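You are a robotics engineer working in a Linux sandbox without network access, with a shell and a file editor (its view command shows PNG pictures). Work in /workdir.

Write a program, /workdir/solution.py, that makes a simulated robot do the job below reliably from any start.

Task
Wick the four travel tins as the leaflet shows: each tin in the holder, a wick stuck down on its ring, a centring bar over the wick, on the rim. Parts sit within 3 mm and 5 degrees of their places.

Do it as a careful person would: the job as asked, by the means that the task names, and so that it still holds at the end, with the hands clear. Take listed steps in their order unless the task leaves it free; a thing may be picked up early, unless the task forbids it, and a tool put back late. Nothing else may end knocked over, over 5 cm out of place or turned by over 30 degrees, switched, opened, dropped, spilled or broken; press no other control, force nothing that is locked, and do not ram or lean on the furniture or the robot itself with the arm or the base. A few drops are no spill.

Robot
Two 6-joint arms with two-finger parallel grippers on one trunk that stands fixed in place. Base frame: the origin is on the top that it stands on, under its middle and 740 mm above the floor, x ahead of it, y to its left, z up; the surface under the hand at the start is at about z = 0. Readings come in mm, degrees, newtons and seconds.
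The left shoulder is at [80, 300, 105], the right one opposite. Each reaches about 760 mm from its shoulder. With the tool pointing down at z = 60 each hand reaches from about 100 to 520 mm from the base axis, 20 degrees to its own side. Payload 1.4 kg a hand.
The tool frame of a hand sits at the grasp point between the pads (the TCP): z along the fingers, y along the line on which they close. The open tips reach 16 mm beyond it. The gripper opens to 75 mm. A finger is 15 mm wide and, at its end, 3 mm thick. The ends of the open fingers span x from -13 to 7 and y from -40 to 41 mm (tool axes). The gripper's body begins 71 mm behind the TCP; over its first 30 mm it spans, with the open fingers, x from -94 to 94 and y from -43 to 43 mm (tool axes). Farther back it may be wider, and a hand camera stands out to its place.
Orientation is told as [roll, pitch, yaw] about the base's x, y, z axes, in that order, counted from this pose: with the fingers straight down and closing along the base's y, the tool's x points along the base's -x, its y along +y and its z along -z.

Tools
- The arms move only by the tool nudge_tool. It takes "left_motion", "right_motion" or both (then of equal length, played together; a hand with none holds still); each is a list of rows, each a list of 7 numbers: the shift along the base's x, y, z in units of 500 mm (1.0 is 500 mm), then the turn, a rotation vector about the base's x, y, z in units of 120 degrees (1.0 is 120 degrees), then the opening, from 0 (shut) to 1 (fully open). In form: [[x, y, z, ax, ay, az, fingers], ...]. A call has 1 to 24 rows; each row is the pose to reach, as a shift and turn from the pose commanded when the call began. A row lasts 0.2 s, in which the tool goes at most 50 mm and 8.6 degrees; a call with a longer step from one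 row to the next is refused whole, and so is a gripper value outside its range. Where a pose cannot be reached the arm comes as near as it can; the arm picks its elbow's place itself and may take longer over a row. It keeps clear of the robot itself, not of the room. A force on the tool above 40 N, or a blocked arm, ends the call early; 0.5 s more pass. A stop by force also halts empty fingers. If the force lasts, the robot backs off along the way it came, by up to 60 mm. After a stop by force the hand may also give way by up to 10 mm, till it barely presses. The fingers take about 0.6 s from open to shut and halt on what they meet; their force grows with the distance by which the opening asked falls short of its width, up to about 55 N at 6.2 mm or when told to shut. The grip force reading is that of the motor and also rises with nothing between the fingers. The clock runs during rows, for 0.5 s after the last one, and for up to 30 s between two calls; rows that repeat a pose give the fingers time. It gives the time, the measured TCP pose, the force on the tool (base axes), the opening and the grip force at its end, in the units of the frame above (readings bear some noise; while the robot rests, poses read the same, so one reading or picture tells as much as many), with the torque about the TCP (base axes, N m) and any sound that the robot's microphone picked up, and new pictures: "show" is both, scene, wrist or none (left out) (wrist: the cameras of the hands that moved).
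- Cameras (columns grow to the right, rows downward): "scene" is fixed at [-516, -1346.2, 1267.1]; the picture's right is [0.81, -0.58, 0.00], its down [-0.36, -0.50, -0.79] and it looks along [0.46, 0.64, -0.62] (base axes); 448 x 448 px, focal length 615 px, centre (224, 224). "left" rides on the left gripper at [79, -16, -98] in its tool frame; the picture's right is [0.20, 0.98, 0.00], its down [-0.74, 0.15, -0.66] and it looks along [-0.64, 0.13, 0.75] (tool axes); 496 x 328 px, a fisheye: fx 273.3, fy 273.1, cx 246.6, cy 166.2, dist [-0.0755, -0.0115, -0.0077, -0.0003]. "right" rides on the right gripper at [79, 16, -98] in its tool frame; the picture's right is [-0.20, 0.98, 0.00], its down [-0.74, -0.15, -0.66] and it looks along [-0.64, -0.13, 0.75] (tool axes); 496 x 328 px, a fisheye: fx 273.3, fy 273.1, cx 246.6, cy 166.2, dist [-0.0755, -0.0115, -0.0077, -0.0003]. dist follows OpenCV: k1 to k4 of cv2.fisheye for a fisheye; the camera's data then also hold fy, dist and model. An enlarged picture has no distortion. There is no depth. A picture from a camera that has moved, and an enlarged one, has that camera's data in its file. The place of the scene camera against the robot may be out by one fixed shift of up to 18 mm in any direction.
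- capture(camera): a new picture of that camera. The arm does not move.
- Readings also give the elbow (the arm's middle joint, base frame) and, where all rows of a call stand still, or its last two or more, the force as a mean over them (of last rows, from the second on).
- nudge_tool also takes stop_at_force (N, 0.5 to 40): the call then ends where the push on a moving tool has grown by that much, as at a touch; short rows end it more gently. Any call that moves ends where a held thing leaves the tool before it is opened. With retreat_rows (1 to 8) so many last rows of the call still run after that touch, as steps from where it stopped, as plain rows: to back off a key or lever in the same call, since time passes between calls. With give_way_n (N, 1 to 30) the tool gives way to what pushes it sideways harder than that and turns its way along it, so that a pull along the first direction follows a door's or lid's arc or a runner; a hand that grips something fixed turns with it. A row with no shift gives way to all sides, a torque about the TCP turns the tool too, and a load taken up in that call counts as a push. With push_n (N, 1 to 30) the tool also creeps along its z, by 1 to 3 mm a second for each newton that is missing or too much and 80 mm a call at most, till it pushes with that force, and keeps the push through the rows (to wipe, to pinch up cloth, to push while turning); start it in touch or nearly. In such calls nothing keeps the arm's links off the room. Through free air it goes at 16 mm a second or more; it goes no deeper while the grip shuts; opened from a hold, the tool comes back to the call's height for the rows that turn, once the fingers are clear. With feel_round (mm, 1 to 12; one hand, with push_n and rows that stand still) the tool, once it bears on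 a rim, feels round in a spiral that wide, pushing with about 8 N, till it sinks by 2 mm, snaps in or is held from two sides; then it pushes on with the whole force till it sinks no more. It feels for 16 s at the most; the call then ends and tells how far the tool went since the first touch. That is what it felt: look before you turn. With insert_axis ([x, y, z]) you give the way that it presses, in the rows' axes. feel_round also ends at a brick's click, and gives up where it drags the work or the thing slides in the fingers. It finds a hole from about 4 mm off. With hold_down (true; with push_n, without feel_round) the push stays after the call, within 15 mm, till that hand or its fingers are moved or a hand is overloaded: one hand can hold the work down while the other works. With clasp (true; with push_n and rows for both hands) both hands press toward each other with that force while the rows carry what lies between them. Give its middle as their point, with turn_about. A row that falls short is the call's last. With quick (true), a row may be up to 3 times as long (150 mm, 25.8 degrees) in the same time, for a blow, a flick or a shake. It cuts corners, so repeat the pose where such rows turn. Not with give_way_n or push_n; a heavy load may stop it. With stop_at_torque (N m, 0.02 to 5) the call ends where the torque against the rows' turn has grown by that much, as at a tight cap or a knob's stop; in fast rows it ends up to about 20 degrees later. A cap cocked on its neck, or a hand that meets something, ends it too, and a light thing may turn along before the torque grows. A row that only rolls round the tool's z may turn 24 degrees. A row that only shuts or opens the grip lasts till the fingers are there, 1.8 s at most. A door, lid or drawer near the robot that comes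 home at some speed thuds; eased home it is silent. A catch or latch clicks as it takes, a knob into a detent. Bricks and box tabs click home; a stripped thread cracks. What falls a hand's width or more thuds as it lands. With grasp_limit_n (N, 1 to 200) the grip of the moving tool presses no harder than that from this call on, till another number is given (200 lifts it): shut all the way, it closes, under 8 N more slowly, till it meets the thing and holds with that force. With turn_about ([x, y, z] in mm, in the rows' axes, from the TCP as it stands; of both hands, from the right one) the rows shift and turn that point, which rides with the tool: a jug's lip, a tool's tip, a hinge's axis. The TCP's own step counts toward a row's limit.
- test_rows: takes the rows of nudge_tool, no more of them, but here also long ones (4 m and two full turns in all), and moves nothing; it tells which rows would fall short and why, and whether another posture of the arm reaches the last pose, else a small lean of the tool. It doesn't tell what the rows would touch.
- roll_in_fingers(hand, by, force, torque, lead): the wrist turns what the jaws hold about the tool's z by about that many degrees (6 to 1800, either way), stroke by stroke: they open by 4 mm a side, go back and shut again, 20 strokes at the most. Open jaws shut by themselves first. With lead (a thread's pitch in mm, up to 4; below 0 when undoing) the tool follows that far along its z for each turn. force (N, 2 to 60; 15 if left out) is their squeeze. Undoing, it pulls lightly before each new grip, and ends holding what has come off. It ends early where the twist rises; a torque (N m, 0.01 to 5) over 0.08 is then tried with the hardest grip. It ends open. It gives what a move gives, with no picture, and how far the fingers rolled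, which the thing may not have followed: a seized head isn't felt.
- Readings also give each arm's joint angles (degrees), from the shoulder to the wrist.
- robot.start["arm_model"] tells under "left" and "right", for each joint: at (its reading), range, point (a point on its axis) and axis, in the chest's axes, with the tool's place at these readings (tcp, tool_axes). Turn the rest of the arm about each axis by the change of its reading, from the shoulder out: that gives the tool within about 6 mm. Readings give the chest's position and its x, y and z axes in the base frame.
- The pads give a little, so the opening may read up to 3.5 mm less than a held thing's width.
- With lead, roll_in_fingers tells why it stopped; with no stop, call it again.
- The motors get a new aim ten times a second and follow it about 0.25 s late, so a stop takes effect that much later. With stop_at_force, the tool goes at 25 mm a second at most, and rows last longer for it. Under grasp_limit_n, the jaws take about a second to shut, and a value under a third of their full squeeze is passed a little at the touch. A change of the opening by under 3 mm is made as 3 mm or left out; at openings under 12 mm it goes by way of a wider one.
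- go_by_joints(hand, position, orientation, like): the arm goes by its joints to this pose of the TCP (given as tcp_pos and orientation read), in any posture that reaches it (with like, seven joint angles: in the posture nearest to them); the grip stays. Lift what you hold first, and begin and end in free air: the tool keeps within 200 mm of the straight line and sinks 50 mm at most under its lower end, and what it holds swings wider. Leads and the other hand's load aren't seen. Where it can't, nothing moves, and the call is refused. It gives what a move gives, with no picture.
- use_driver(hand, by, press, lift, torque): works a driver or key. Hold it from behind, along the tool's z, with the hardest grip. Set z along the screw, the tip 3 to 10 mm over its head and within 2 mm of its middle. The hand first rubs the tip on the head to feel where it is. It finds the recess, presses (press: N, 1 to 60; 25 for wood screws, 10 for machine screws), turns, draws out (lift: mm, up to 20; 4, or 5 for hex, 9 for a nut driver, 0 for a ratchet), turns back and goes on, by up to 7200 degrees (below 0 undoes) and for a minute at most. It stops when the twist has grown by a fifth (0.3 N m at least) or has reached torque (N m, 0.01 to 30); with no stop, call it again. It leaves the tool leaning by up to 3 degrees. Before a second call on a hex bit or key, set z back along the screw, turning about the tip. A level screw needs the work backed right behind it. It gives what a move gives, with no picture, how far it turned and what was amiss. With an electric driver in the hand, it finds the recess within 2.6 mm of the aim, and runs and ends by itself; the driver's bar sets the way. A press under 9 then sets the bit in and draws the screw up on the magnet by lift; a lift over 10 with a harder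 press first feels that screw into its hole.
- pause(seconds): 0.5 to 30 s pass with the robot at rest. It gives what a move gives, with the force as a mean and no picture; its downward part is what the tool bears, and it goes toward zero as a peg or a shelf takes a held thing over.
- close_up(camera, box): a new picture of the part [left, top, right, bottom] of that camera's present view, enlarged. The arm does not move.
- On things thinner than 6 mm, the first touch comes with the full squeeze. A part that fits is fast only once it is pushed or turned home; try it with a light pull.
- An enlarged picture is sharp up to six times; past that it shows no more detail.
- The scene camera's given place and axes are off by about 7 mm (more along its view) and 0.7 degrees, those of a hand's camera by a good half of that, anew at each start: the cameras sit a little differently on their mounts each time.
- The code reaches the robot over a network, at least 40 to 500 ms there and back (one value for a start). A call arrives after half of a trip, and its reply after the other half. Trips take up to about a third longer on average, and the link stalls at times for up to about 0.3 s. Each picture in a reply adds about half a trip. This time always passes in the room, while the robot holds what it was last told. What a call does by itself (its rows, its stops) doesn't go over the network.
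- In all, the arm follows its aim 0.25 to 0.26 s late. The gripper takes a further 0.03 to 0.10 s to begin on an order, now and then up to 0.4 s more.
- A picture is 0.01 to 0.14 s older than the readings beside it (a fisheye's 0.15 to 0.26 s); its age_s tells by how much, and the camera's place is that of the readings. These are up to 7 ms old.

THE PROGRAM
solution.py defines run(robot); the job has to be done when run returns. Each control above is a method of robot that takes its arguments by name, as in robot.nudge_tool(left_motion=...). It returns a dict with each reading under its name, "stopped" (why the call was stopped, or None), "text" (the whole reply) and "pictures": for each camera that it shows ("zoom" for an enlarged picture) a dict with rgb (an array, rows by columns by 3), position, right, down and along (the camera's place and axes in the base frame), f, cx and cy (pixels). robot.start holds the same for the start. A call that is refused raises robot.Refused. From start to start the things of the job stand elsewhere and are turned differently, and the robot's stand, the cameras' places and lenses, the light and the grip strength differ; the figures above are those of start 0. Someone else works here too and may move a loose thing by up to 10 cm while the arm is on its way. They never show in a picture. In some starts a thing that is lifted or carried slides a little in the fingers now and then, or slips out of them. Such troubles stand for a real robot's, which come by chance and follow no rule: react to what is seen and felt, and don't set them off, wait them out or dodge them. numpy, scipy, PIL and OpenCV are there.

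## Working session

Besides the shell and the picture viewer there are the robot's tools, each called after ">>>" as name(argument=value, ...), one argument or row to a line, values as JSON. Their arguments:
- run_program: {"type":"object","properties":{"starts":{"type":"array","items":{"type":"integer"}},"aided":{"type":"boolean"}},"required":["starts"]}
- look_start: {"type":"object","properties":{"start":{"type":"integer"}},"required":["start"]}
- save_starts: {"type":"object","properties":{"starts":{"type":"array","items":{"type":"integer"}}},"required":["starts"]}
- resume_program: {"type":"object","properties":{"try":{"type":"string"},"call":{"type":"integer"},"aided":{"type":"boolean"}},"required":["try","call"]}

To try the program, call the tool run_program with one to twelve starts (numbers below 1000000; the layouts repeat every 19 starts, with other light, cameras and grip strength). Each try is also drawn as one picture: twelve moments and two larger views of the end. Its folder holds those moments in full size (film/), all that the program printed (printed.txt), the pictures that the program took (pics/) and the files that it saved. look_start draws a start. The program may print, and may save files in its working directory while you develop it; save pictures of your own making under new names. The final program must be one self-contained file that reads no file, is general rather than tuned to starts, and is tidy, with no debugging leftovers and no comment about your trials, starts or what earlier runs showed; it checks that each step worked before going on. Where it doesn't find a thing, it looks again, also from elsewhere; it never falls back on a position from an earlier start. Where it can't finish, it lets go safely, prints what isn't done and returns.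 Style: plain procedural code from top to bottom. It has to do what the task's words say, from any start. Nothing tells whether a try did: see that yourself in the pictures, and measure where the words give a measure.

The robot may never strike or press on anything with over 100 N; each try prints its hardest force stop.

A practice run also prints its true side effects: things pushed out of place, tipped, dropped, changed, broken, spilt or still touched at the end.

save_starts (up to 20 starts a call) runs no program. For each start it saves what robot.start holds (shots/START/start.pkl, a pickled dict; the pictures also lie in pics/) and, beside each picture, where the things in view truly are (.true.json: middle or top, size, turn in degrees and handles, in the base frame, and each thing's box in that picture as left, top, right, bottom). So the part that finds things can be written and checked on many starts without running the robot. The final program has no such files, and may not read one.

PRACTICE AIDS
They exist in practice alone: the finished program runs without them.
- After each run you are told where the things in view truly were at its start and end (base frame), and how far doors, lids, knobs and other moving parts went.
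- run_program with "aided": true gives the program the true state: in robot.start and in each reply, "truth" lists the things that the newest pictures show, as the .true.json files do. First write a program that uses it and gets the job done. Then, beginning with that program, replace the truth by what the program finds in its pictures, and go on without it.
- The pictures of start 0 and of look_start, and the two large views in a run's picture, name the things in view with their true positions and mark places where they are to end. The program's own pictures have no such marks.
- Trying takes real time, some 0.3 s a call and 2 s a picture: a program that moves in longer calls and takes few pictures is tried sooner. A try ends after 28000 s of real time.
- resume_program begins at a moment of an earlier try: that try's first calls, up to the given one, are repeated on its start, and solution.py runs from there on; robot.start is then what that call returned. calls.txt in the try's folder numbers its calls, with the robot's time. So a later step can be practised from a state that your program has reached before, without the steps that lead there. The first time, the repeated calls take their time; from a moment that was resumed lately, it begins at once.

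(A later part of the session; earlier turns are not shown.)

```bash
cd /workdir/dev; cat p6_steps.py
```

```text
# ---------------------------------------------------------------- looking over the table

# Poses about an arm's base: distance, angle towards the other arm, height, turn of the tool and its tilt.
OUTLOOKS = [(230, -45, 170, 85, 0), (200, -70, 170, 0, 2), (200, -35, 170, 0, 2), (200, 0, 170, 0, 2), (200, 30, 170, 0, 2),
            (210, 55, 170, 15, 2), (230, 45, 170, -85, 0), *((330, angle, 210, 0, 18) for angle in (60, 35, 10, -15, -40, -65))]
DRAWN_BACK, PARKED = (240, -20, 180, 0, 5), (240, -60, 180, 0, 5)
MOST_FAILURES = 10


def about_base(hand, distance, angle, height, turned, tilt):
    side = 1 if hand == "right" else -1
    return tool_pose(base_of(hand) + turn([0, 0, side * angle]) @ [distance, 0, height], side * (angle + turned), tilt)


def park(hand):
    if not ARMS[hand]["parked"]:
        travel(hand, about_base(hand, *PARKED))
        ARMS[hand]["parked"] = True


def survey():
    """Look over the whole table with both hands, learn the arms' errors from the holder, and find the parts."""
    views = {hand: [] for hand in HANDS}
    for hand in HANDS:
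        move(hand, about_base(hand, *DRAWN_BACK))
    for hand in HANDS:
        set_fingers(hand, 75)
        for outlook in [*OUTLOOKS, PARKED]:
            swing(hand, posture(hand, about_base(hand, *outlook))[0][0])
            if outlook != PARKED:
                views[hand].append(look(hand))
        ARMS[hand]["parked"] = True
        find_fingertips(hand, views[hand])
        calibrate(hand)
        learn_table_colour(hand, views[hand])
    every = views["left"] + views["right"]
    for view in every:
        update_camera(view)
    holders = spot_holder(every)
    if not holders:
        raise Setback("the holder was not found")
    WORLD["holder"] = holders[0][1] @ frame(rotation=turn([0, 0, -90]))
    points = apply(WORLD["holder"], np.vstack([edge[0] for edge in holder_edges()]))

    def shown(view):
        places = project(view, points)
        visible = in_picture(view, places) & (sample(colour_classes(view)[..., SEEN], places) > 0)
        return (visible * 300 / np.linalg.norm(points - view["camera"][:3, 3], axis=1)).sum()

    for view in sorted(every, key=shown, reverse=True):
        if shown(view) > 30:
            sight_holder(view)
    if not all(ARMS[hand]["views"] for hand in HANDS):
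        raise Setback("the holder's edges were not made out")
    for view in every:
        update_camera(view)
    plates = spot_plate(every)
    if not plates:
        raise Setback("the wicks' plate was not found")
    WORLD["plate"] = plates[0][1]
    for kind in KINDS:
        take_stock(kind, every)
    map_clutter(every)


def ground(places):
    """The height of what a loose thing stands on at each place."""
    blocks = np.array(blocks_of([]))
    return np.maximum(0, np.where(distances(places * [1, 1, 0], blocks) <= 0, blocks[:, -1], 0).max(-1))


def loose(kind):
    return [thing for thing in WORLD["things"] if thing["kind"] == kind and thing["pocket"] is None]


def new_thing(kind, pose):
    level = ground(pose[:3, 3])
    return {"kind": kind, "pose": upright(pose, level), "level": level, "pocket": None,
            "astray": False, "fallen": False, "stuck": False, "failures": 0, "mendings": 0}


def in_stock(kind):
    return sum(thing["kind"] == kind for thing in WORLD["things"])


def take_stock(kind, views):
    """Note the upright things of a kind that the views show and that are not yet known."""
    for _, pose in KINDS[kind]["spot"](views):
        if in_stock(kind) < 4 and all(np.linalg.norm((thing["pose"] - pose)[:2, 3]) > 30 for thing in others() if thing["kind"] == kind):
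            WORLD["things"].append(new_thing(kind, pose))


def look_from(hand, outlooks, body=None):
    """Pictures from these poses, enlarged ones if a body of points is given."""
    park(HANDS[hand == "left"])
    set_fingers(hand, 75)
    views = []
    for outlook in outlooks:
        try:
            travel(hand, outlook)
        except Setback as setback:
            print(f"Leaving out a view: {setback}.")
            continue
        views.append(look(hand) if body is None else look_closer(hand, body))
    if len(views) < 2:
        raise Setback("a place cannot be seen from enough sides")
    return views


def examine(thing, guess):
    """Look closely from all sides for a thing that seems to lie so. Notes it and tells so, if it is there."""
    kind = thing["kind"]
    middle = apply(guess, middle_of(kind))
    views = look_from(*outlooks_round(middle), middle + cylinder(50, -20, 20))
    pose, score = find_lying(views, kind, middle, 30)
    if kind == "tin":
        pose = max(pose, pose @ frame([0, 0, TIN_HEIGHT], turn([180, 0, 0])), key=lambda pose: openness(views, pose))
    lean, pitch = np.degrees([np.arccos(min(pose[2, 2], 1)), np.arcsin(abs(pose[2, 0]))])
    note("examined", kind, score, pose[:3, 3], lean, pitch, dict(kind=kind, pose=pose, count=len(views)))
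    if score < 50:
        return False
    thing.update(pose=pose, stuck=False, fallen=lean > 18 or (pitch if kind == "bar" else lean) > 6)
    if not thing["fallen"]:
        floor = ground(pose[:3, 3])
        thing["level"] = floor if abs(pose[2, 3] - floor) < 5 else pose[2, 3]
        for index in waiting(kind):
            miss = apply(inverse(seat(kind, index)), pose[:3, 3])
            if np.hypot(*miss[:2]) < (23 if kind == "wick" else 5) and abs(miss[2]) < 5:
                thing.update(pocket=index, level=KINDS[kind]["seat"], off=np.inf)
        thing["pose"] = upright(pose, thing["level"])
    WORLD["things"].append(thing)
    return True


def search_table(kind):
    """Look all over the table for the missing things of a kind."""
    views = [view for hand in HANDS for view in look_from(hand, [about_base(hand, *outlook) for outlook in OUTLOOKS])]
    take_stock(kind, views)
    if in_stock(kind) < 4:
        sightings = []
        for place in np.array(list(product((130, 390), range(-650, 651, 260), [0]))):
            nearest = sorted(views, key=lambda view: np.linalg.norm(on_level(view, [view["cx"], 0.6 * view["cy"]], 0) - place))
            sightings.append(find_lying(nearest[:4], kind, place, 150))
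        for pose, score in sorted(sightings, key=lambda sighting: -sighting[1])[:3]:
            if in_stock(kind) < 4 and score > 20:
                examine(new_thing(kind, pose), pose)


# ---------------------------------------------------------------- taking and putting down

def size_up(hand, thing):
    """Measure a thing that stands in front of the hand, and learn from its height. Tells whether it is there."""
    guess = upright(thing["pose"], thing["level"])
    for _ in range(2):
        view = look_closer(hand, np.vstack(bodies_of(dict(thing, pose=guess))), 16)
        pose, share = measure(view, thing["kind"], guess, (5, 5, 3.5, 0.6, 0.6, 6))
        note("size_up", share, difference(pose, guess))
        if share < 0.55:
            return False
        if np.linalg.norm(pose[:3, 3] - guess[:3, 3]) < 7:
            break
        middle = np.vstack(bodies_of(dict(thing, pose=pose))).mean(0)
        levelled = seen_at(view["camera"][:3, 3], middle[None], middle[2] - pose[2, 3] + thing["level"])[0]
        guess = upright(shifted(pose, levelled - middle), thing["level"])
    seen = inverse(view["camera"]) @ pose
    learn_from(view, np.array([0, 0, guess[2, 3] - pose[2, 3], 0, 0, 0]), np.diag([1e5, 1e5, 3, 1e5, 1e5, 1e5]))
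    thing["pose"] = view["camera"] @ seen
    return True


def close_on(hand, thing):
    """Shut the fingers on a thing, which they draw to their middle."""
    set_fingers(hand, 0, grasp_limit_n=30)
    if not grips(hand, thing):
        raise Setback(f"the fingers missed the {thing['kind']}")
    thing["grip"] = inverse(true_pose(hand)) @ thing["pose"]
    if not thing["fallen"]:
        thing["grip"][1, 3] = 0
    thing.update(pocket=None, stuck=False)
    ARMS[hand]["held"] = thing


def approach(hand, opening, tool):
    """Bring the open hand near to a pose for taking a thing, with the other hand out of the way."""
    park(HANDS[hand == "left"])
    set_fingers(hand, opening)
    travel(hand, backed_off(tool))


def take(hand, thing, turned, tilt):
    """Bring the fingers round a thing, measuring it on the way, and shut them."""
    kind = thing["kind"]
    ARMS[hand]["tried"][kind].append(grip_pose(kind, thing["pose"], turned, tilt))
    approach(hand, KINDS[kind]["opening"], ARMS[hand]["tried"][kind][-1])
    there = size_up(hand, thing)
    for _ in range(2):
        goal = grip_pose(kind, thing["pose"], turned, tilt)
        if not there or posture(hand, np.array([goal, backed_off(goal, 40)]))[1].min() < 0:
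            break
        settle(hand, backed_off(goal, 40), 3)
        move(hand, goal, stop_at_force=14)
        there = size_up(hand, thing)
        goal = grip_pose(kind, thing["pose"], turned, tilt)
        if there and np.linalg.norm(goal[:3, 3] - true_pose(hand)[:3, 3]) < 9:
            settle(hand, goal, 1.5)
            close_on(hand, thing)
            return
        move(hand, backed_off(true_pose(hand), 45))
    raise Setback(f"the {kind} is not where it was")


def lift(hand):
    tool = true_pose(hand)
    follow(hand, [reading_for(hand, pose) for pose in (shifted(tool, [0, 0, 10]), backed_off(tool, 30), backed_off(tool))])


def measure_held(view, thing):
    """Find how the thing sits in the fingers by now."""
    tool = view["camera"] @ inverse(ARMS[view["hand"]]["mount"])
    for sizes in ((1.5, 0.7, 2, 0.8, 1, 6), (5, 1, 6, 2, 10, 14)):
        pose, share = measure(view, thing["kind"], tool @ thing["grip"], sizes, pivot=tool)
        note("held", share, difference(inverse(tool) @ pose, thing["grip"]))
        if share > 0.55:
            thing["pose"], thing["grip"] = pose, inverse(tool) @ pose
            return
    raise Setback(f"the {thing['kind']} is not seen in the fingers as it was taken")


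def measure_tin(view, index, bodies):
    """The pose of the tin in a pocket, lined up with the holder, or None if it is not there."""
    guess = seat("tin", index)
    pose, share = measure(view, "tin", guess, (2.5, 2.5, 1.5, 0.5, 0.5, 0.1), bodies)
    note("tin", share, difference(pose, guess))
    return frame(pose[:3, 3], guess[:3, :3]) if share > 0.45 else None


def aim(hand, place, index, gap):
    """Bring the held thing to a gap above its place, as the hand's camera shows both. Gives the place as seen."""
    thing = ARMS[hand]["held"]
    kind = thing["kind"]
    for _ in range(3):
        points = np.vstack(bodies_of(thing))
        if index is not None and kind == "tin":
            holder = sight_holder(look(hand))
            note("holder", None if holder is None else difference(holder, WORLD["holder"]))
            place = place if holder is None else frame(seat(kind, index, holder)[:3, 3], place[:3, :3])
        elif index is not None:
            points = np.vstack([points, *bodies_of(in_pocket(index)["tin"])])
        view = look_closer(hand, points)
        measure_held(view, thing)
        if index is not None and kind != "tin":
            tin = measure_tin(view, index, bodies_of(thing))
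            if tin is not None:
                place = frame(apply(tin, [0, 0, KINDS[kind]["seat"] - POCKET_FLOOR]), place[:3, :3])
            elif gap == KINDS[kind]["gaps"][0]:
                in_pocket(index)["tin"].update(pocket=None, astray=True)
                raise Setback(f"no tin is seen under the {kind}")
        if KINDS[kind]["period"] < 180:
            place = upright(frame(place[:3, 3], thing["pose"][:3, :3]), place[2, 3])
        goal = shifted(place, [0, 0, gap]) @ inverse(thing["grip"])
        miss = difference(shifted(place, [0, 0, gap]), thing["pose"])
        note("aim", gap, miss, dict(kind=kind, pose=thing["pose"], place=place, camera=view["camera"]))
        settle(hand, goal, 2)
        if np.linalg.norm(miss) < 6:
            break
    return place


def lower(hand, place, gaps, force):
    """Ease the held thing down through these gaps, then on till it bears. Gives how far above the place it ends."""
    thing = ARMS[hand]["held"]
    for gap in gaps:
        move(hand, shifted(place, [0, 0, gap]) @ inverse(thing["grip"]))
    note("crept", difference(thing["pose"], place))
    for beyond in (4, 6, 8):
        reply = move(hand, shifted(place, [0, 0, -beyond]) @ inverse(thing["grip"]), stop_at_force=force)
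        height = thing["pose"][2, 3] - place[2, 3]
        note("lower", bool(reply["stopped"]), difference(thing["pose"], place), reply[hand + "_wrist_force"])
        if reply["stopped"] and (height < 3.5 or beyond > 4):
            break
    return height


def let_go(hand):
    thing, ARMS[hand]["held"] = ARMS[hand]["held"], None
    set_fingers(hand, KINDS[thing["kind"]]["opening"])
    move(hand, backed_off(true_pose(hand)))


def stick_down(hand):
    """Press the held wick's tab on. Tells whether the force showed that it bears."""
    for _ in range(4):
        force = play(hand, [shifted(read_pose(hand), [0, 0, -2])] * 3)[hand + "_wrist_force"]
        note("stick", force)
        if force[2] > 7:
            return True
    return False


def inspect(hand, thing, index):
    """Look whether a thing is in a pocket in front of the hand. If so, note it there, and what share of the tolerance it is off."""
    kind = thing["kind"]
    place = seat(kind, index)
    if kind == "tin":
        holder = sight_holder(look(hand))
        place = place if holder is None else seat(kind, index, holder)
    near = np.linalg.norm(thing["pose"][:3, 3] - place[:3, 3]) < 8
    thing["pose"] = upright(thing["pose"] if near else place, place[2, 3])
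    view = look_closer(hand, np.vstack([*bodies_of(thing), apply(seat("tin", index), KINDS["tin"]["bodies"][0])]))
    if kind != "tin":
        tin = measure_tin(view, index, bodies_of(thing))
        place = place if tin is None else shifted(tin, [0, 0, KINDS[kind]["seat"] - POCKET_FLOOR])
    for angle in range(0, KINDS[kind]["period"], 20):
        guess = upright(thing["pose"], place[2, 3]) @ frame(rotation=turn([0, 0, angle]))
        pose, share = measure(view, kind, guess, (2, 2, 1.5 if kind == "tin" else 0.3, 2, 2, 6))
        miss = apply(inverse(place), pose[:3, 3])
        lean = np.degrees(np.arccos(min(1, pose[:3, 2] @ place[:3, 2])))
        twist = wrap(bearing(pose[:, 0]) - bearing(place[:, 0]), 180) if kind == "bar" else 0
        note("sits", share, miss, lean, twist, dict(kind=kind, pose=pose, place=place, camera=view["camera"]))
        if share > 0.55:
            off = max(np.hypot(*miss[:2]) / 3, abs(miss[2]) / 5, lean / 5, abs(twist) / 5)
            thing.update(pose=pose, pocket=index, level=KINDS[kind]["seat"], off=off)
            if kind == "bar" and not is_threaded(view, pose):
                in_pocket(index)["wick"].update(pocket=None, astray=True)
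            return True
    thing["pocket"] = None
    return False


def bring_over(hand, index):
    """Carry the held thing to its pocket, and line it up high above its place."""
    thing = ARMS[hand]["held"]
    high = KINDS[thing["kind"]]["gaps"][0]
    place = best_putting(hand, seat(thing["kind"], index), index, high)
    travel(hand, shifted(place, [0, 0, high]) @ inverse(thing["grip"]))
    return aim(hand, place, index, high)


def put_in(hand, place, index):
    """Put the held thing in its place in a pocket, from above it."""
    thing = ARMS[hand]["held"]
    kind = thing["kind"]
    _, low, entry = KINDS[kind]["gaps"]
    for _ in range(4):
        move(hand, shifted(place, [0, 0, low]) @ inverse(thing["grip"]), stop_at_force=8)
        place = aim(hand, place, index, low)
        if lower(hand, place, range(low - 2, entry - 1, -2), 8) < 4 or kind == "wick":
            thing["stuck"] = kind == "wick" and stick_down(hand)
            let_go(hand)
            if not inspect(hand, thing, index):
                raise Setback(f"the {kind} is not seen in its place")
            return
    if kind == "bar":
        in_pocket(index)["wick"]["astray"] = True
    raise Setback(f"the {kind} does not go into its place")


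def put_down(hand, pose):
    """Set the held thing down at a pose outside the pockets."""
    thing = ARMS[hand]["held"]
    place = best_putting(hand, pose, None, 50)
    travel(hand, shifted(place, [0, 0, 50]) @ inverse(thing["grip"]))
    lower(hand, aim(hand, place, None, 12), [], 5)
    thing["level"] = pose[2, 3]
    let_go(hand)


def transfer(hand, thing, turned, tilt, pose, index):
    """Take a thing and put it in a pocket, or without one at a pose on the table."""
    inside = thing["pocket"] is not None
    thing["astray"] = True
    take(hand, thing, turned, tilt)
    if not inside:
        lift(hand)
    if index is None:
        put_down(hand, pose)
    else:
        put_in(hand, best_putting(hand, pose, index, 0) if inside else bring_over(hand, index), index)
    thing["astray"] = False


def set_down(hand):
    """Let the held thing go on bare table, a wick from just above it so that it does not stick."""
    tool = best_release(hand)
    note("release", tool[:3, 3], (tool @ ARMS[hand]["held"]["grip"])[:3, 2].round(2).tolist(), tool[2, :3].round(2).tolist())
    travel(hand, shifted(tool, [0, 0, 50]))
    settle(hand, shifted(tool, [0, 0, 14]), 2)
    move(hand, shifted(tool, [0, 0, 7 if ARMS[hand]["held"]["kind"] == "wick" else 1]), stop_at_force=6)
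    let_go(hand)


def stand_up(thing, hand, opening, tool):
    """Take a fallen thing and set it down nearer to upright."""
    kind = thing["kind"]
    thing["astray"] = True
    ARMS[hand]["tried"][kind].append(tool)
    approach(hand, opening, tool)
    settle(hand, backed_off(tool, 40), 3)
    shift = level_shift(look_closer(hand, np.vstack(bodies_of(thing)), 16), thing)
    thing["pose"], tool = shifted(thing["pose"], shift), shifted(tool, shift)
    settle(hand, backed_off(tool, 25), 1.5)
    if not move(hand, shifted(tool, [0, 0, -1]), stop_at_force=10)["stopped"]:
        settle(hand, shifted(tool, [0, 0, -1]), 2)
    note("reached", difference(true_pose(hand), tool))
    if np.linalg.norm((true_pose(hand) - tool)[:3, 3]) > 8:
        move(hand, backed_off(true_pose(hand), 40))
        raise Setback(f"the fingers do not get round the {kind}")
    close_on(hand, thing)
    outward = unit(apply(tool, [0, 0, 10]) - apply(thing["pose"], middle_of(kind))) * (thing["pose"][2, 2] > 0.3)
    for step in (15 * unit(outward + [0, 0, 1.5]), [0, 0, 45]):
        move(hand, shifted(true_pose(hand), step), 15)
    set_down(hand)


# ---------------------------------------------------------------- the job

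def free_hands():
    """Set down what is held, and draw the fingers back from the work."""
    for hand in HANDS:
        thing = ARMS[hand]["held"]
        if thing:
            kind = thing["kind"]
            rise = KINDS[kind]["seat"] + KINDS[kind]["gaps"][0] - thing["pose"][2, 3]
            move(hand, shifted(true_pose(hand), [0, 0, max(rise, 0)]))
            set_down(hand)
        elif ARMS[hand]["opening"] == 0:
            set_fingers(hand, min(75, WORLD["now"][hand + "_opening"] + 30))
            move(hand, backed_off(true_pose(hand), 30))


def waiting(kind):
    """The pockets whose turn it is for this kind of thing."""
    before = list(KINDS)[:list(KINDS).index(kind)]
    return [index for index in range(4) if kind not in in_pocket(index) and all(each in in_pocket(index) for each in before)]


def find_again(thing):
    """Look for a thing that went astray or may have been hit, first in a pocket that it was over, then round about."""
    kind, place = thing["kind"], thing["pose"][:3, 3]
    thing.update(pocket=None, astray=False, fallen=False, failures=thing["failures"] + 1)
    WORLD["things"] = others(thing)
    for index in (index for index in waiting(kind) if np.linalg.norm((pocket(index) - place)[:2]) < 45):
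        if plan := plan_mending(dict(thing, pose=seat(kind, index), pocket=index)):
            hand, _, turned, tilt, pose, _ = plan
            approach(hand, KINDS[kind]["opening"], grip_pose(kind, pose, turned, tilt))
            if inspect(hand, thing, index) and thing["off"] < 2:
                WORLD["things"].append(thing)
                return
    thing["pocket"] = None
    examine(thing, find_lying(look_from(*outlooks_round(place)), kind, place, 150)[0])


def needs_mending(thing):
    if thing["pocket"] is None or thing["mendings"] > 3:
        return False
    if thing["kind"] == "wick":
        return not thing["stuck"]
    return thing["off"] > (0.57 if thing["kind"] == "bar" and thing["mendings"] < 3 else 0.8)


def next_plan(kind):
    for thing in WORLD["things"]:
        if thing["kind"] == kind and needs_mending(thing):
            thing["mendings"] += 1
            if plan := plan_mending(thing):
                return plan
    things = [thing for thing in loose(kind) if not thing["fallen"] and thing["failures"] < MOST_FAILURES]
    return plan_transfer(kind, things, waiting(kind)) if waiting(kind) and things else None


def next_step(searches):
    """Do what comes next in the leaflet's order, or look for its parts. Tells whether there was anything to do."""
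    free_hands()
    for things in map(in_pocket, range(4)):
        if "bar" in things and "wick" not in things and (plan := plan_mending(things["bar"])):
            things["bar"]["astray"] = True
            take(*plan[:4])
            return True
    for thing in sorted(WORLD["things"], key=lambda thing: thing["pocket"] is None):
        if thing["astray"]:
            find_again(thing)
    for kind in KINDS:
        for thing in (thing for thing in loose(kind) if thing["fallen"] and thing["failures"] < MOST_FAILURES):
            plan = plan_righting(thing)
            note("RIGHT", kind, plan and (*plan[:2], plan[2][:3, 3], plan[2][2, :3].round(2).tolist(), apply(inverse(thing["pose"]) @ plan[2], [0, 0, 10])))
            if plan:
                stand_up(thing, *plan)
                return True
        plan = next_plan(kind)
        if plan:
            note("PLAN", kind, plan[0], plan[1]["pose"][:2, 3], *plan[2:4], plan[4][:2, 3], plan[5])
            transfer(*plan)
            return True
        if waiting(kind) and in_stock(kind) < 4 and searches[kind] < 2:
            searches[kind] += 1
            search_table(kind)
            return True
    return False


def withdraw():
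    """Let go of whatever is held, and take the hands away."""
    for _ in range(3):
        try:
            free_hands()
            for hand in HANDS:
                park(hand)
            return
        except Setback as setback:
            print(f"Trying again: {setback}.")


def report():
    faults = []
    for index in range(4):
        things = in_pocket(index)
        faults += [f"pocket {index + 1} has no {kind}" for kind in KINDS if kind not in things]
        faults += [f"the {kind} in pocket {index + 1} may be off its place" for kind in things if things[kind]["off"] > 1]
        if "wick" in things and not things["wick"]["stuck"]:
            faults.append(f"the wick in pocket {index + 1} may not be stuck down")
    print("Not done: " + "; ".join(faults) + "." if faults else "All four tins are wicked.")


def run(robot):
    WORLD.update(robot=robot, now=robot.start, things=[], plate=frame([0, 0, -1000]))
    for hand in HANDS:
        set_up_arm(hand)
    for _ in range(3):
        try:
            survey()
            break
        except Setback as setback:
            print(f"Trying again: {setback}.")
    else:
        print("Not done: the work place was not made out, and nothing was moved.")
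        return
    note("STOCK", [len(loose(kind)) for kind in KINDS])
    searches = dict.fromkeys(KINDS, 0)
    for _ in range(70):
        try:
            if not next_step(searches):
                break
        except Setback as setback:
            print(f"Trying again: {setback}.")
    withdraw()
    report()
```

```bash
cd /workdir/dev; cat p4_measure.py p5_plan.py
```

```text
# ---------------------------------------------------------------- measuring things closely

def tin_edges(eye):
    """The edges of a tin that an eye at this place of the tin's frame sees."""
    rim = circle([0, 0, TIN_HEIGHT], TIN_RADIUS, 96, RIM_EDGE)
    far = unit(rim[0][:, :2]) @ unit(eye[:2]) < -0.7
    edges = [only(rim, ~far), (*only(rim, far)[:2], ANY_EDGE)]
    for ring in (circle([0, 0, TIN_FLOOR], RING_OUTSIDE, 32, DARK_EDGE), circle([0, 0, TIN_FLOOR], RING_INSIDE, 32, LIGHT_EDGE)):
        edges.append(only(ring, np.hypot(*seen_at(eye, ring[0], TIN_HEIGHT).T[:2]) < TIN_RADIUS - 2))
    return edges


def flank_edges(eye, radius, low, high, count, look_as):
    """The two sides of an upright rod."""
    side = radius * unit(np.cross([0, 0, 1], eye))
    return [line(side + [0, 0, low], side + [0, 0, high], count, look_as), line([0, 0, high] - side, [0, 0, low] - side, count, look_as)]


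def tip_edge(eye):
    """The rounded end of a wick."""
    centre = np.array([0, 0, WICK_LENGTH - WICK_RADIUS])
    side = unit(np.cross([0, 0, 1], eye - centre))
    up = np.cross(unit(eye - centre), side)
    angle = np.linspace(-0.8, 0.8, 7)[:, None]
    return centre + WICK_RADIUS * (up * np.cos(angle) + side * np.sin(angle)), side * np.cos(angle) - up * np.sin(angle), ANY_EDGE


def wick_edges(eye):
    tab = circle([0, 0, TAB_TOP], TAB_RADIUS, 64, ANY_EDGE)
    facing = unit(tab[0][:, :2]) @ unit(eye[:2])
    return [only(tab, (facing < 0.5) & (facing > -0.95)), tip_edge(eye), *flank_edges(eye, WICK_RADIUS, 10, WICK_LENGTH - 4, 24, ANY_EDGE)]


def seen_at(eye, points, height):
    """Where the lines of sight through these points pass a height."""
    return points + (eye - points) * (height - points[:, 2:]) / (eye[2] - points[:, 2:])


def bar_edges(eye):
    """The outline of a bar, and the top of its hub."""
    top = circle([0, 0, BAR_HEIGHT], HUB_RADIUS, 40, ANY_EDGE)
    far = top[0][:, :2] @ eye[:2] < HUB_RADIUS ** 2
    edges = [only(top, ~far & (np.arange(40) % 2 == 0)), circle([0, 0, BAR_HEIGHT], HOLE_RADIUS, 10, DARK_EDGE)]
    for edge in [(*only(top, far)[:2], ORANGE_EDGE), *flank_edges(eye, HUB_RADIUS, ARM_TOP, BAR_HEIGHT, 6, ORANGE_EDGE)]:
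        edges.append(only(edge, abs(seen_at(eye, edge[0], ARM_TOP - 1)[:, 1]) > ARM_HALF_WIDTH + 2))
    for points, tangents, look_as in rectangle(ARM_LENGTH, ARM_HALF_WIDTH, ARM_TOP, 1.6, ORANGE_EDGE):
        facing = (eye - points[0]) @ np.cross(tangents[0], [0, 0, 1])
        if facing > 0 and abs(tangents[0, 1]) > 0.5:
            points[:, 2] = 0
        elif facing > 10:
            look_as = WOOD_EDGE
        hub = np.min([np.hypot(*seen_at(eye, points, height).T[:2]) for height in np.linspace(ARM_TOP, BAR_HEIGHT, 6)], 0)
        edges.append(only((points, tangents, look_as), hub > HUB_RADIUS + 2))
    return edges


def box(half_x, half_y, low, high):
    return np.array([(a * half_x, b * half_y, z) for a in (-1, 0, 1) for b in (-1, 1) for z in (low, high)])


# For each kind of thing: its edges and convex bodies; the blocks that it fills (half length, half width, rounding, height);
# the opening to take it with and the widths read on it; the height of the fingertips on it and the tool's best tilt;
# the turn that leaves it the same; its height in a pocket; and the gaps over that place to arrive at, to aim from and to be in by.
KINDS = {
    "tin": {"edges": tin_edges, "spot": spot_tins, "bodies": [cylinder(TIN_RADIUS, 0, TIN_HEIGHT)],
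            "blocks": [(0, 0, TIN_RADIUS, TIN_HEIGHT)], "opening": 75, "width": (50, 61), "tips": 15, "tilt": 5,
            "period": 15, "seat": POCKET_FLOOR, "gaps": (52, 17, 9)},
    "wick": {"edges": wick_edges, "spot": spot_wicks,
             "bodies": [cylinder(TAB_RADIUS, 0, TAB_TOP, 8), *(cylinder(WICK_RADIUS, z, z + 22.5, 3) for z in (0, 22.5, 45, 67.5))],
             "blocks": [(0, 0, 3, WICK_LENGTH)], "opening": 24, "width": (0.6, 4), "tips": 53, "tilt": 11,
             "period": 15, "seat": POCKET_FLOOR + TIN_FLOOR, "gaps": (55, 8, 0)},
    "bar": {"edges": bar_edges, "spot": spot_bars,
            "bodies": [box(ARM_LENGTH, ARM_HALF_WIDTH, 0, ARM_TOP), cylinder(HUB_RADIUS, 0, BAR_HEIGHT, 8)],
            "blocks": [(ARM_LENGTH, ARM_HALF_WIDTH, 0, ARM_TOP), (0, 0, HUB_RADIUS, BAR_HEIGHT)], "opening": 36, "width": (14.5, 20),
            "tips": 4.5, "tilt": 5, "period": 180, "seat": POCKET_FLOOR + TIN_HEIGHT - LIP_DEPTH, "gaps": (72, 13, 5)},
}


def bodies_of(thing):
    return [apply(thing["pose"], body) for body in KINDS[thing["kind"]]["bodies"]]


def in_pocket(index):
    """The things that have been put in a pocket, by their kind."""
    return {thing["kind"]: thing for thing in WORLD["things"] if thing["pocket"] == index}


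def measure(view, kind, guess, sizes, bodies=(), pivot=None):
    """A thing's pose in a view and the share of its edges found, from a guess and the doubt in it (mm and degrees, about a pivot)."""
    pivot = frame(guess[:3, 3]) if pivot is None else pivot
    to_pivot, from_pivot = inverse(view["camera"]) @ pivot, inverse(pivot) @ guess

    def placing(change):
        return to_pivot @ frame(change[:3], turn(change[3:])) @ from_pivot

    def edges_at(change):
        return KINDS[kind]["edges"](inverse(placing(change))[:3, 3])

    hidden = hand_mask(view) | outline_mask(view, bodies)
    scale = view["f"] / np.linalg.norm(placing(np.zeros(6))[:3, 3])
    starts = np.random.default_rng(0).normal(size=(int(60 * sizes[0] ** 2), 6)) * sizes
    rough = rough_fits(view, edges_at(np.zeros(6)), np.array([placing(start) for start in starts]), 1.2 * scale)
    reaches = [max(3, round(scale * reach)) for reach in (2.5, 1.6, 1, 0.7, 0.5, 0.5)]
    fits = [fit_shape(view, edges_at(start), placing, np.diag(np.square(sizes)), reaches, hidden, start)
            for start in [np.zeros(6), *starts[np.argsort(-rough)[:4]]]]
    change, _, agree, share = max(fits, key=lambda fit: fit[2])
    return view["camera"] @ placing(change), share if agree >= 25 else 0


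def is_threaded(view, pose):
    """Whether a pale wick shows in front of the hub of a bar at this pose."""
    red, light, _ = colours_at(against_table(view), project(view, apply(pose, cylinder(1.2, BAR_HEIGHT + 4, BAR_HEIGHT + 8)))).T
    return np.mean(red - light < 0.55) > 0.2


# ---------------------------------------------------------------- planning

TURNS, TILTS = np.arange(0, 360, 15), np.array([-20, -10, 0, 6, 11, 17, 23, 29, 35])
LEANS = np.array([frame(rotation=turn([side, 0, 0])) @ tool_pose([0, 0, 0], 0, tilt)
                  for side in (-55, -40, -25, -12, 0, 12, 25, 40, 55) for tilt in range(-60, 61, 5)])
NO_WAY, DETOUR = 1000.0, 60.0


def hand_balls(hand, opening):
    """Balls (x, y, z, radius) in the tool's frame that the hand fills."""
    finger = [(2, 2, 13, 3), (-1, 3, 3, 6), (-5, 6, -10, 10), (-11, 10, -28, 17), (-18, 14, -48, 23), (-25, 15, -62, 27)]
    balls = [(x, side * (opening / 2 + y), z, radius) for x, y, z, radius in finger for side in (-1, 1)]
    balls += [(x, side * 18, -92, 31) for x in (-20, -65) for side in (-1, 1)]
    return np.array(balls + [(-44, 0, -135, 40), (-44, 0, -175, 45), (35, 0, -105, 25), (*ARMS[hand]["mount"][:2, 3], -105, 30)])


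def leaning_balls(hand, opening):
    """The hand's balls with the room that it needs over the table when it leans far."""
    back = [(-88, side * 26, -58, 16) for side in (-1, 1)]
    return np.vstack([hand_balls(hand, opening), back]) * [1, 1, 1, 1.25]


def blocks_of(things):
    """What stands on the table, as rows of x, y, yaw, half length, half width, rounding and top."""
    placed = [(WORLD["holder"], (45, 195, 0, HOLDER_TOP)), (WORLD["plate"], (100, 30, 0, PLATE_TOP))]
    placed += [(thing["pose"], block) for thing in things if not thing["fallen"] for block in KINDS[thing["kind"]]["blocks"]]
    blocks = [(*pose[:2, 3], bearing(pose[:, 0]), *block[:3], pose[2, 3] + block[3]) for pose, block in placed]
    for body in (body for thing in things if thing["fallen"] for body in bodies_of(thing)):
        middle, (length, width), yaw = cv2.minAreaRect(body[:, :2].astype(np.float32))
        blocks.append((*middle, yaw, length / 2, width / 2, 0, body[:, 2].max()))
    return blocks


def distances(points, blocks):
    """From each point to each block."""
    x, y, yaw, length, width, rounding, top = np.array(blocks).T
    east, north = points[..., :1] - x, points[..., 1:2] - y
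    along = abs(east * np.cos(np.radians(yaw)) + north * np.sin(np.radians(yaw))) - length
    across = abs(north * np.cos(np.radians(yaw)) - east * np.sin(np.radians(yaw))) - width
    beside = np.hypot(np.maximum(along, 0), np.maximum(across, 0)) - rounding
    above = points[..., 2:] - top
    return np.hypot(np.maximum(beside, 0), np.maximum(above, 0)) + np.minimum(np.maximum(beside, above), 0)


def map_clutter(views):
    """Note how far each place lies from what is neither bare table nor a part of the job."""
    grid, shares = top_view(views, 0, cell=5)
    known = distances(grid, blocks_of(WORLD["things"])).min(-1) < 14
    other = (shares[..., SEEN] - shares[..., GREEN] > 0.6) & ~known
    other = cv2.morphologyEx(other.astype(np.uint8), cv2.MORPH_OPEN, np.ones((11, 11), np.uint8)) > 0
    WORLD["clutter"] = 5 * (distance_transform_edt(~other) - distance_transform_edt(other))
    WORLD["seen"] = shares[..., SEEN]


def from_map(name, points):
    cells = (points[..., :2] - TABLE_MIDDLE + TABLE_HALF) / 5
    return map_coordinates(WORLD[name], np.moveaxis(cells, -1, 0), order=1, mode="nearest")


def crowding(hand, poses, balls, things):
    """For each tool pose a cost for coming near to anything, and the least clearance."""
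    points = balls[:, :3] @ poses[:, :3, :3].transpose(0, 2, 1) + poses[:, None, :3, 3]
    other = HANDS[hand == "left"]
    robot = [(*base_of(hand)[:2], 0, 0, 0, 53, 135), (*base_of(other)[:2], 0, 0, 0, 65, 450),
             (*(base_of(hand) + base_of(other))[:2] / 2 - [60, 0], 0, 0, 0, 50, 600)]
    clear = (distances(points, blocks_of(things) + robot) - balls[:, 3:]).min(1)
    beside = from_map("clutter", points) - balls[:, 3]
    clear = np.c_[clear, (beside + points[..., 2] / 2.7).min(1) - 3]
    cost = np.square(np.maximum(0, 20 - clear)).sum(1) / 8 + np.maximum(0, 25 - beside.min(1)) / 6
    return cost, clear.min(1)


def bottom(poses, balls):
    """For each tool pose, the height of the lowest point of these balls."""
    return (poses[:, 2, :3] @ balls[:, :3].T + poses[:, 2, 3:] - balls[:, 3]).min(1)


def pose_costs(hand, tools, shifts, opening, things):
    """A cost for each tool pose, by its joint limits and its clearance there and at some shifts from there."""
    poses = np.array([tools] * len(shifts))
    for row, shift in zip(poses, shifts):
        row[:, :3, 3] += shift
    angles, margin = posture(hand, poses.reshape(-1, 4, 4))
    cost, clear = crowding(hand, poses.reshape(-1, 4, 4), hand_balls(hand, opening), things)
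    cost += np.square(np.maximum(0, 9 - margin)) / 2 + np.square(angles[:, 5] / 40) + NO_WAY * ((margin < 2) | (clear < 0))
    return cost.reshape(len(shifts), -1).max(0)


def grip_pose(kind, pose, turned, tilt):
    """The tool's pose on an upright thing. Unless in line with a bar, the fingers stay above its arms."""
    tips = KINDS[kind]["tips"] if turned % KINDS[kind]["period"] == 0 else ARM_TOP + 2
    pads = tips + 8 * np.cos(np.radians(tilt)) + 6 * abs(np.sin(np.radians(tilt)))
    return tool_pose(pose[:3, 3] + [0, 0, pads], bearing(pose[:, 0]) + turned, tilt) @ frame([0, 0, -8])


def backed_off(tool, by=52):
    return tool @ frame([0, 0, -by])


def staleness(hand, kind, tools):
    """For each tool pose, a cost for the times that this hand has gone for such a thing in about that way."""
    return sum(15 * (np.linalg.norm((tools - tool)[:, :3, 3], axis=1) < 25) * (tools[:, :3, 1] @ tool[:3, 1] > 0.7)
               for tool in ARMS[hand]["tried"][kind])


def grip_costs(hand, kind, pose, things, gap=0):
    """Costs of all turns and tilts of the tool on a thing at this pose, which is carried to or from a gap above it."""
    if np.linalg.norm(pose[:3, 3] - base_of(hand)) > 640:
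        return np.full((len(TURNS), len(TILTS)), NO_WAY)
    tools = np.array([grip_pose(kind, pose, turned, tilt) for turned in TURNS for tilt in TILTS])
    shifts = [0, -52 * tools[:, :3, 2], [0, 0, max(gap, 12)]]
    costs = pose_costs(hand, tools, shifts, KINDS[kind]["opening"], things) + staleness(hand, kind, tools)
    for neighbour in (thing for thing in things if thing["kind"] == kind == "wick"):
        apart = neighbour["pose"][:3, 3] - pose[:3, 3]
        costs += 25 * ((abs(tools[:, :3, 1] @ apart) < 20) & (np.linalg.norm(apart) < 70))
    return costs.reshape(len(TURNS), len(TILTS))


def best_grip(kind, taking, putting):
    """The cost, turn and tilt of the best grip for both taking a thing and putting it down, in any of its like turns."""
    like = range(0, len(TURNS), KINDS[kind]["period"] // 15)
    costs = taking + np.min([np.roll(putting, step, 0) for step in like], 0) + np.square((TILTS - KINDS[kind]["tilt"]) / 5)
    costs += 8 * (TURNS % KINDS[kind]["period"] > 0)[:, None]
    turned, tilt = np.unravel_index(costs.argmin(), costs.shape)
    return costs[turned, tilt], TURNS[turned], TILTS[tilt]


def others(thing=None, index=None):
    """All things but this one and those in this pocket."""
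    return [each for each in WORLD["things"] if each is not thing and (index is None or each["pocket"] != index)]


def seat(kind, index, holder=None):
    """The pose that a thing is to have in a pocket."""
    return (WORLD["holder"] if holder is None else holder) @ frame([0, (index - 1.5) * POCKET_PITCH, KINDS[kind]["seat"]])


def plan_transfer(kind, things, pockets):
    """Choose the next thing and its pocket. Gives the hand, the thing, the turn and tilt of the grip, and the pose and pocket to go to."""
    taking = [{hand: grip_costs(hand, kind, thing["pose"], others(thing)) for hand in HANDS} for thing in things]
    putting = [{hand: grip_costs(hand, kind, seat(kind, index), others(index=index), KINDS[kind]["gaps"][0]) for hand in HANDS}
               for index in pockets]
    plans = [[min((*best_grip(kind, source[hand], target[hand]), hand) for hand in HANDS) for target in putting] for source in taking]
    costs = np.array([[plan[0] for plan in row] for row in plans]) + [[10 * thing["failures"]] for thing in things]
    pairs = sorted(zip(*linear_sum_assignment(np.minimum(costs, 2 * DETOUR))), key=lambda pair: costs[pair])
    for row, column in pairs:
        cost, turned, tilt, hand = plans[row][column]
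        if cost > DETOUR and kind != "wick":
            detour = plan_detour(things[row], taking[row], putting[column])
            if detour[0] + DETOUR / 2 < min(cost, NO_WAY):
                return detour[1:]
        if cost < NO_WAY:
            return hand, things[row], turned, tilt, seat(kind, pockets[column]), pockets[column]
    return None


def plan_mending(thing):
    """The plan for taking hold of a thing that sits wrongly in its pocket, or None."""
    kind, index = thing["kind"], thing["pocket"]
    cost, turned, tilt, hand = min((*best_grip(kind, *(grip_costs(hand, kind, pose, others(index=index))
                                                       for pose in (thing["pose"], seat(kind, index)))), hand) for hand in HANDS)
    return (hand, thing, turned, tilt, seat(kind, index), index) if cost < NO_WAY else None


def free_places(thing, hands):
    """Poses on bare table for setting a thing down, those handiest to these hands first."""
    places = np.array([(x, y, 0.0) for x in range(100, 480, 20) for y in range(-600, 600, 20)])
    room = np.minimum(distances(places, blocks_of(others(thing))).min(1), from_map("clutter", places) - 20)
    cost = sum(np.square((np.linalg.norm(places - base_of(hand), axis=1) - 310) / 60) for hand in hands)
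    cost += np.square(np.maximum(0, 85 - room) / 10)
    cost += NO_WAY * ((room < 50) | (from_map("seen", places) < 0.9))
    poses = []
    while not poses or (cost.min() < NO_WAY and len(poses) < 3):
        place = places[cost.argmin()]
        poses.append(frame(place, turn([0, 0, bearing(place - base_of(hands[-1]))])))
        cost[np.linalg.norm(places - place, axis=1) < 70] = np.inf
    return poses


def plan_detour(thing, taking, putting):
    """The best plan for setting a thing down on the way, to be taken anew; its cost comes first."""
    kind, plans = thing["kind"], [(NO_WAY,)]
    for giver in (hand for hand in HANDS if taking[hand].min() < NO_WAY):
        taker = min(HANDS, key=lambda hand: best_grip(kind, 0, putting[hand])[0])
        for pose in free_places(thing, (giver, taker)):
            cost, turned, tilt = best_grip(kind, taking[giver], grip_costs(giver, kind, pose, others(thing), 40))
            cost += best_grip(kind, grip_costs(taker, kind, pose, others(thing)), putting[taker])[0]
            plans.append((cost, giver, thing, turned, tilt, pose, None))
    return min(plans, key=lambda plan: plan[0])


def best_putting(hand, pose, index, gap):
    """Of the like turns of a pose, the one in which the hand can best put down what it holds."""
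    thing = ARMS[hand]["held"]
    poses = np.array([pose @ frame(rotation=turn([0, 0, angle])) for angle in range(0, 360, KINDS[thing["kind"]]["period"])])
    tools = poses @ inverse(thing["grip"])
    costs = pose_costs(hand, tools, [0, -52 * tools[:, :3, 2], [0, 0, gap]], KINDS[thing["kind"]]["opening"], others(thing, index))
    if costs.min() > 1.5 * NO_WAY:
        raise Setback(f"the {thing['kind']} cannot be put down as it is held")
    return poses[costs.argmin()]


def release_costs(hand, kind, holds):
    """For each hold on a thing and each lean of the tool, a cost for setting a thing down so, and the tool's height for it."""
    ups = LEANS[:, 2, :3]
    body = np.vstack(KINDS[kind]["bodies"]) @ holds[:, :3, :3].transpose(0, 2, 1) + holds[:, None, :3, 3]
    touching = -(body @ ups.T).min(1)
    heights = np.maximum(touching, -bottom(LEANS, leaning_balls(hand, KINDS[kind]["opening"])))
    lean = np.degrees(np.arccos(np.clip(holds[:, :3, 2] @ ups.T, -1, 1)))
    if kind == "bar":
        lean += np.maximum(0, abs(holds[:, :3, 0] @ ups.T) - 0.2) * lean
    return 20 * lean / SHAPES[kind]["topples"] + np.square((heights - touching) / 4) + 25 * (1 + ups[:, 2]), heights


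def plan_righting(thing):
    """The hand, its opening and the tool's pose for taking a fallen thing so that it can be stood up, or None."""
    kind, plans = thing["kind"], []
    tools = thing["pose"] @ np.array([pads @ tool_pose([0, 0, 0], turned, sign * tilt) @ frame([0, 0, -depth])
                                      for pads, depth, turns, least, most in SHAPES[kind]["holds"]
                                      for turned in turns for tilt in range(least, most + 1, 10) for sign in (-1, 1)])
    tools = tools[(tools[:, 2, 2] < -0.6) & (abs(tools[:, 2, 1]) < 0.8)]
    for hand, opening in product(HANDS if len(tools) else (), SHAPES[kind]["openings"]):
        balls = leaning_balls(hand, opening)
        tips = balls[:2, :3] @ tools[:, :3, :3].transpose(0, 2, 1) + tools[:, None, :3, 3]
        rise = np.maximum(0, (ground(tips) + 3.5 - tips[..., 2]).max(1))
        raised = np.array([shifted(tool, [0, 0, min(by, 5)]) for tool, by in zip(tools, rise)])
        costs = pose_costs(hand, raised, [0, -52 * tools[:, :3, 2]], opening, others(thing)) / 2 + staleness(hand, kind, raised)
        costs += NO_WAY * (bottom(raised, balls) < -0.5) + np.minimum(rise, 5) + 40 * np.square(tools[:, 2, 1]) + 25 * (1 + tools[:, 2, 2])
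        costs += release_costs(hand, kind, np.linalg.inv(raised) @ thing["pose"])[0].min(1) + 3 * (KINDS[kind]["opening"] - opening)
        plans.append((costs.min(), hand, opening, raised[costs.argmin()]))
    plans = [plan for plan in plans if plan[0] < NO_WAY / 2]
    return min(plans, key=lambda plan: plan[0])[1:] if plans else None


def best_release(hand):
    """The tool's pose for setting the held thing down on bare table: upright, or else nearly, its top not away from the arm."""
    thing = ARMS[hand]["held"]
    kind, plans = thing["kind"], []
    (costs,), (heights,) = release_costs(hand, kind, thing["grip"][None])
    places = free_places(thing, [hand])
    for lean in np.argsort(costs)[:12]:
        offset = apply(LEANS[lean] @ thing["grip"], middle_of(kind))
        tools = np.array([place @ frame(rotation=turn([0, 0, heading])) @ shifted(LEANS[lean], [*-offset[:2], heights[lean]])
                          for place in places for heading in TURNS])
        total = costs[lean] + pose_costs(hand, tools, [0, -52 * tools[:, :3, 2], [0, 0, 50]], KINDS[kind]["opening"], others(thing))
        total += 40 * np.maximum(0, ((tools @ thing["grip"])[:, :3, 2] * unit(tools[:, :3, 3] - base_of(hand)))[:, :2].sum(1))
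        plans.append((total.min(), tools[total.argmin()]))
    return min(plans, key=lambda plan: plan[0])[1]


def outlooks_round(place):
    """The hand whose camera can best see a place from all sides, and up to four poses for that."""
    rounds = []
    headings, tilts = np.array(list(product(TURNS, (-5, 5, 15, 25, 40)))).T
    tools = np.array([tool_pose([*place[:2], 15], heading, tilt) @ frame([40, 0, -160]) for heading, tilt in zip(headings, tilts)])
    for hand in HANDS:
        costs = pose_costs(hand, tools, [0], 75, others()) + np.square((tilts - 8) / 7)
        chosen, total = [], 0
        while len(chosen) < 4 and costs.min() < NO_WAY:
            chosen.append(costs.argmin())
            total += costs.min()
            costs = costs + np.maximum(0, 75 - abs(wrap(headings - headings[chosen[-1]])))
        outlooks = sorted(tools[chosen], key=lambda tool: posture(hand, tool)[0][0, 5])
        total += NO_WAY * (4 - len(chosen)) + 20 * ARMS[hand]["parked"] + np.linalg.norm(place - base_of(hand)) / 3
        rounds.append((total, hand, outlooks))
    return min(rounds, key=lambda each: each[0])[1:]


def swing(hand, angles):
    """Go to these joint readings, turning all joints evenly."""
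    start = read_angles(hand)
    poses = forward(hand, np.linspace(start, angles, 9))[0]
    steps = np.array([difference(*pair) for pair in zip(poses[1:], poses)])
    count = 8 * max(np.linalg.norm(steps[:, :3], axis=1).max() / 36, np.linalg.norm(steps[:, 3:], axis=1).max() / 7)
    follow(hand, forward(hand, np.linspace(start, angles, int(count) + 2)[1:])[0])


def drawn_in(hand, pose, height, pull):
    """Joint readings for a pose that is raised to a height and pulled towards the middle of the arm's reach."""
    out = (pose[:3, 3] - base_of(hand)) * [1, 1, 0]
    shift = unit(out) * np.clip(270 - np.linalg.norm(out), -pull, pull) + [0, 0, max(0, height - pose[2, 3])]
    limits = ARMS[hand]["range"]
    return np.clip(posture(hand, shifted(pose, shift))[0][0], limits[:, 0] + 2.5, limits[:, 1] - 2.5)


def travel(hand, goal):
    """Go to a pose by the best of several routes over what stands on the table."""
    arm = ARMS[hand]
    arm["parked"] = False
    balls = hand_balls(hand, WORLD["now"][hand + "_opening"])
    if arm["held"]:
        load = apply(arm["held"]["grip"], np.vstack(KINDS[arm["held"]["kind"]]["bodies"]))
        balls = np.vstack([balls, np.c_[load, np.ones(len(load))]])
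    start, end = read_angles(hand), drawn_in(hand, goal, 0, 0)
    note("travel", float(np.linalg.norm((true_poses(hand, end[None], arm["errors"])[0] - goal)[:3, 3])))
    if np.linalg.norm((true_poses(hand, end[None], arm["errors"])[0] - goal)[:3, 3]) > 40:
        raise Setback(f"the {hand} hand does not reach its goal")
    routes = [[start, end]]
    for height in (0, 105, 150, 205):
        first, last = ([drawn_in(hand, pose, height, pull) for pull in (0, 50, 150)] for pose in (true_pose(hand), goal))
        routes += [[start, a, *corner, b, end] for a in first for b in last
                   for corner in ([], [np.r_[a[0], b[1:]]], [np.r_[b[0], a[1:]]])]

    def route_cost(route):
        counts = [int(abs(b - a).max() / 2.5) + 2 for a, b in zip(route, route[1:])]
        angles = np.vstack([np.linspace(a, b, count) for a, b, count in zip(route, route[1:], counts)])
        poses = true_poses(hand, angles, arm["errors"])
        cost, clear = crowding(hand, poses, balls, others(arm["held"]))
        cost += np.square(np.maximum(0, 48 - bottom(poses, balls))) / 8 + np.maximum(0, 38 - angles[:, 2]) + 200 * (clear < 4)
        steps = np.linalg.norm(np.diff(poses[:, :3, 3], axis=0), axis=1) + np.linalg.norm(np.diff(poses[:, :3, 0], axis=0), axis=1) * 80
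        return steps @ (2 + cost[1:]) + 60 * len(route)

    for angles in min(routes, key=route_cost)[1:]:
        if abs(angles - read_angles(hand)).max() > 1:
            swing(hand, angles)
        if abs(angles - read_angles(hand)).max() > 15:
            raise Setback(f"the {hand} arm was held up on its way")
```

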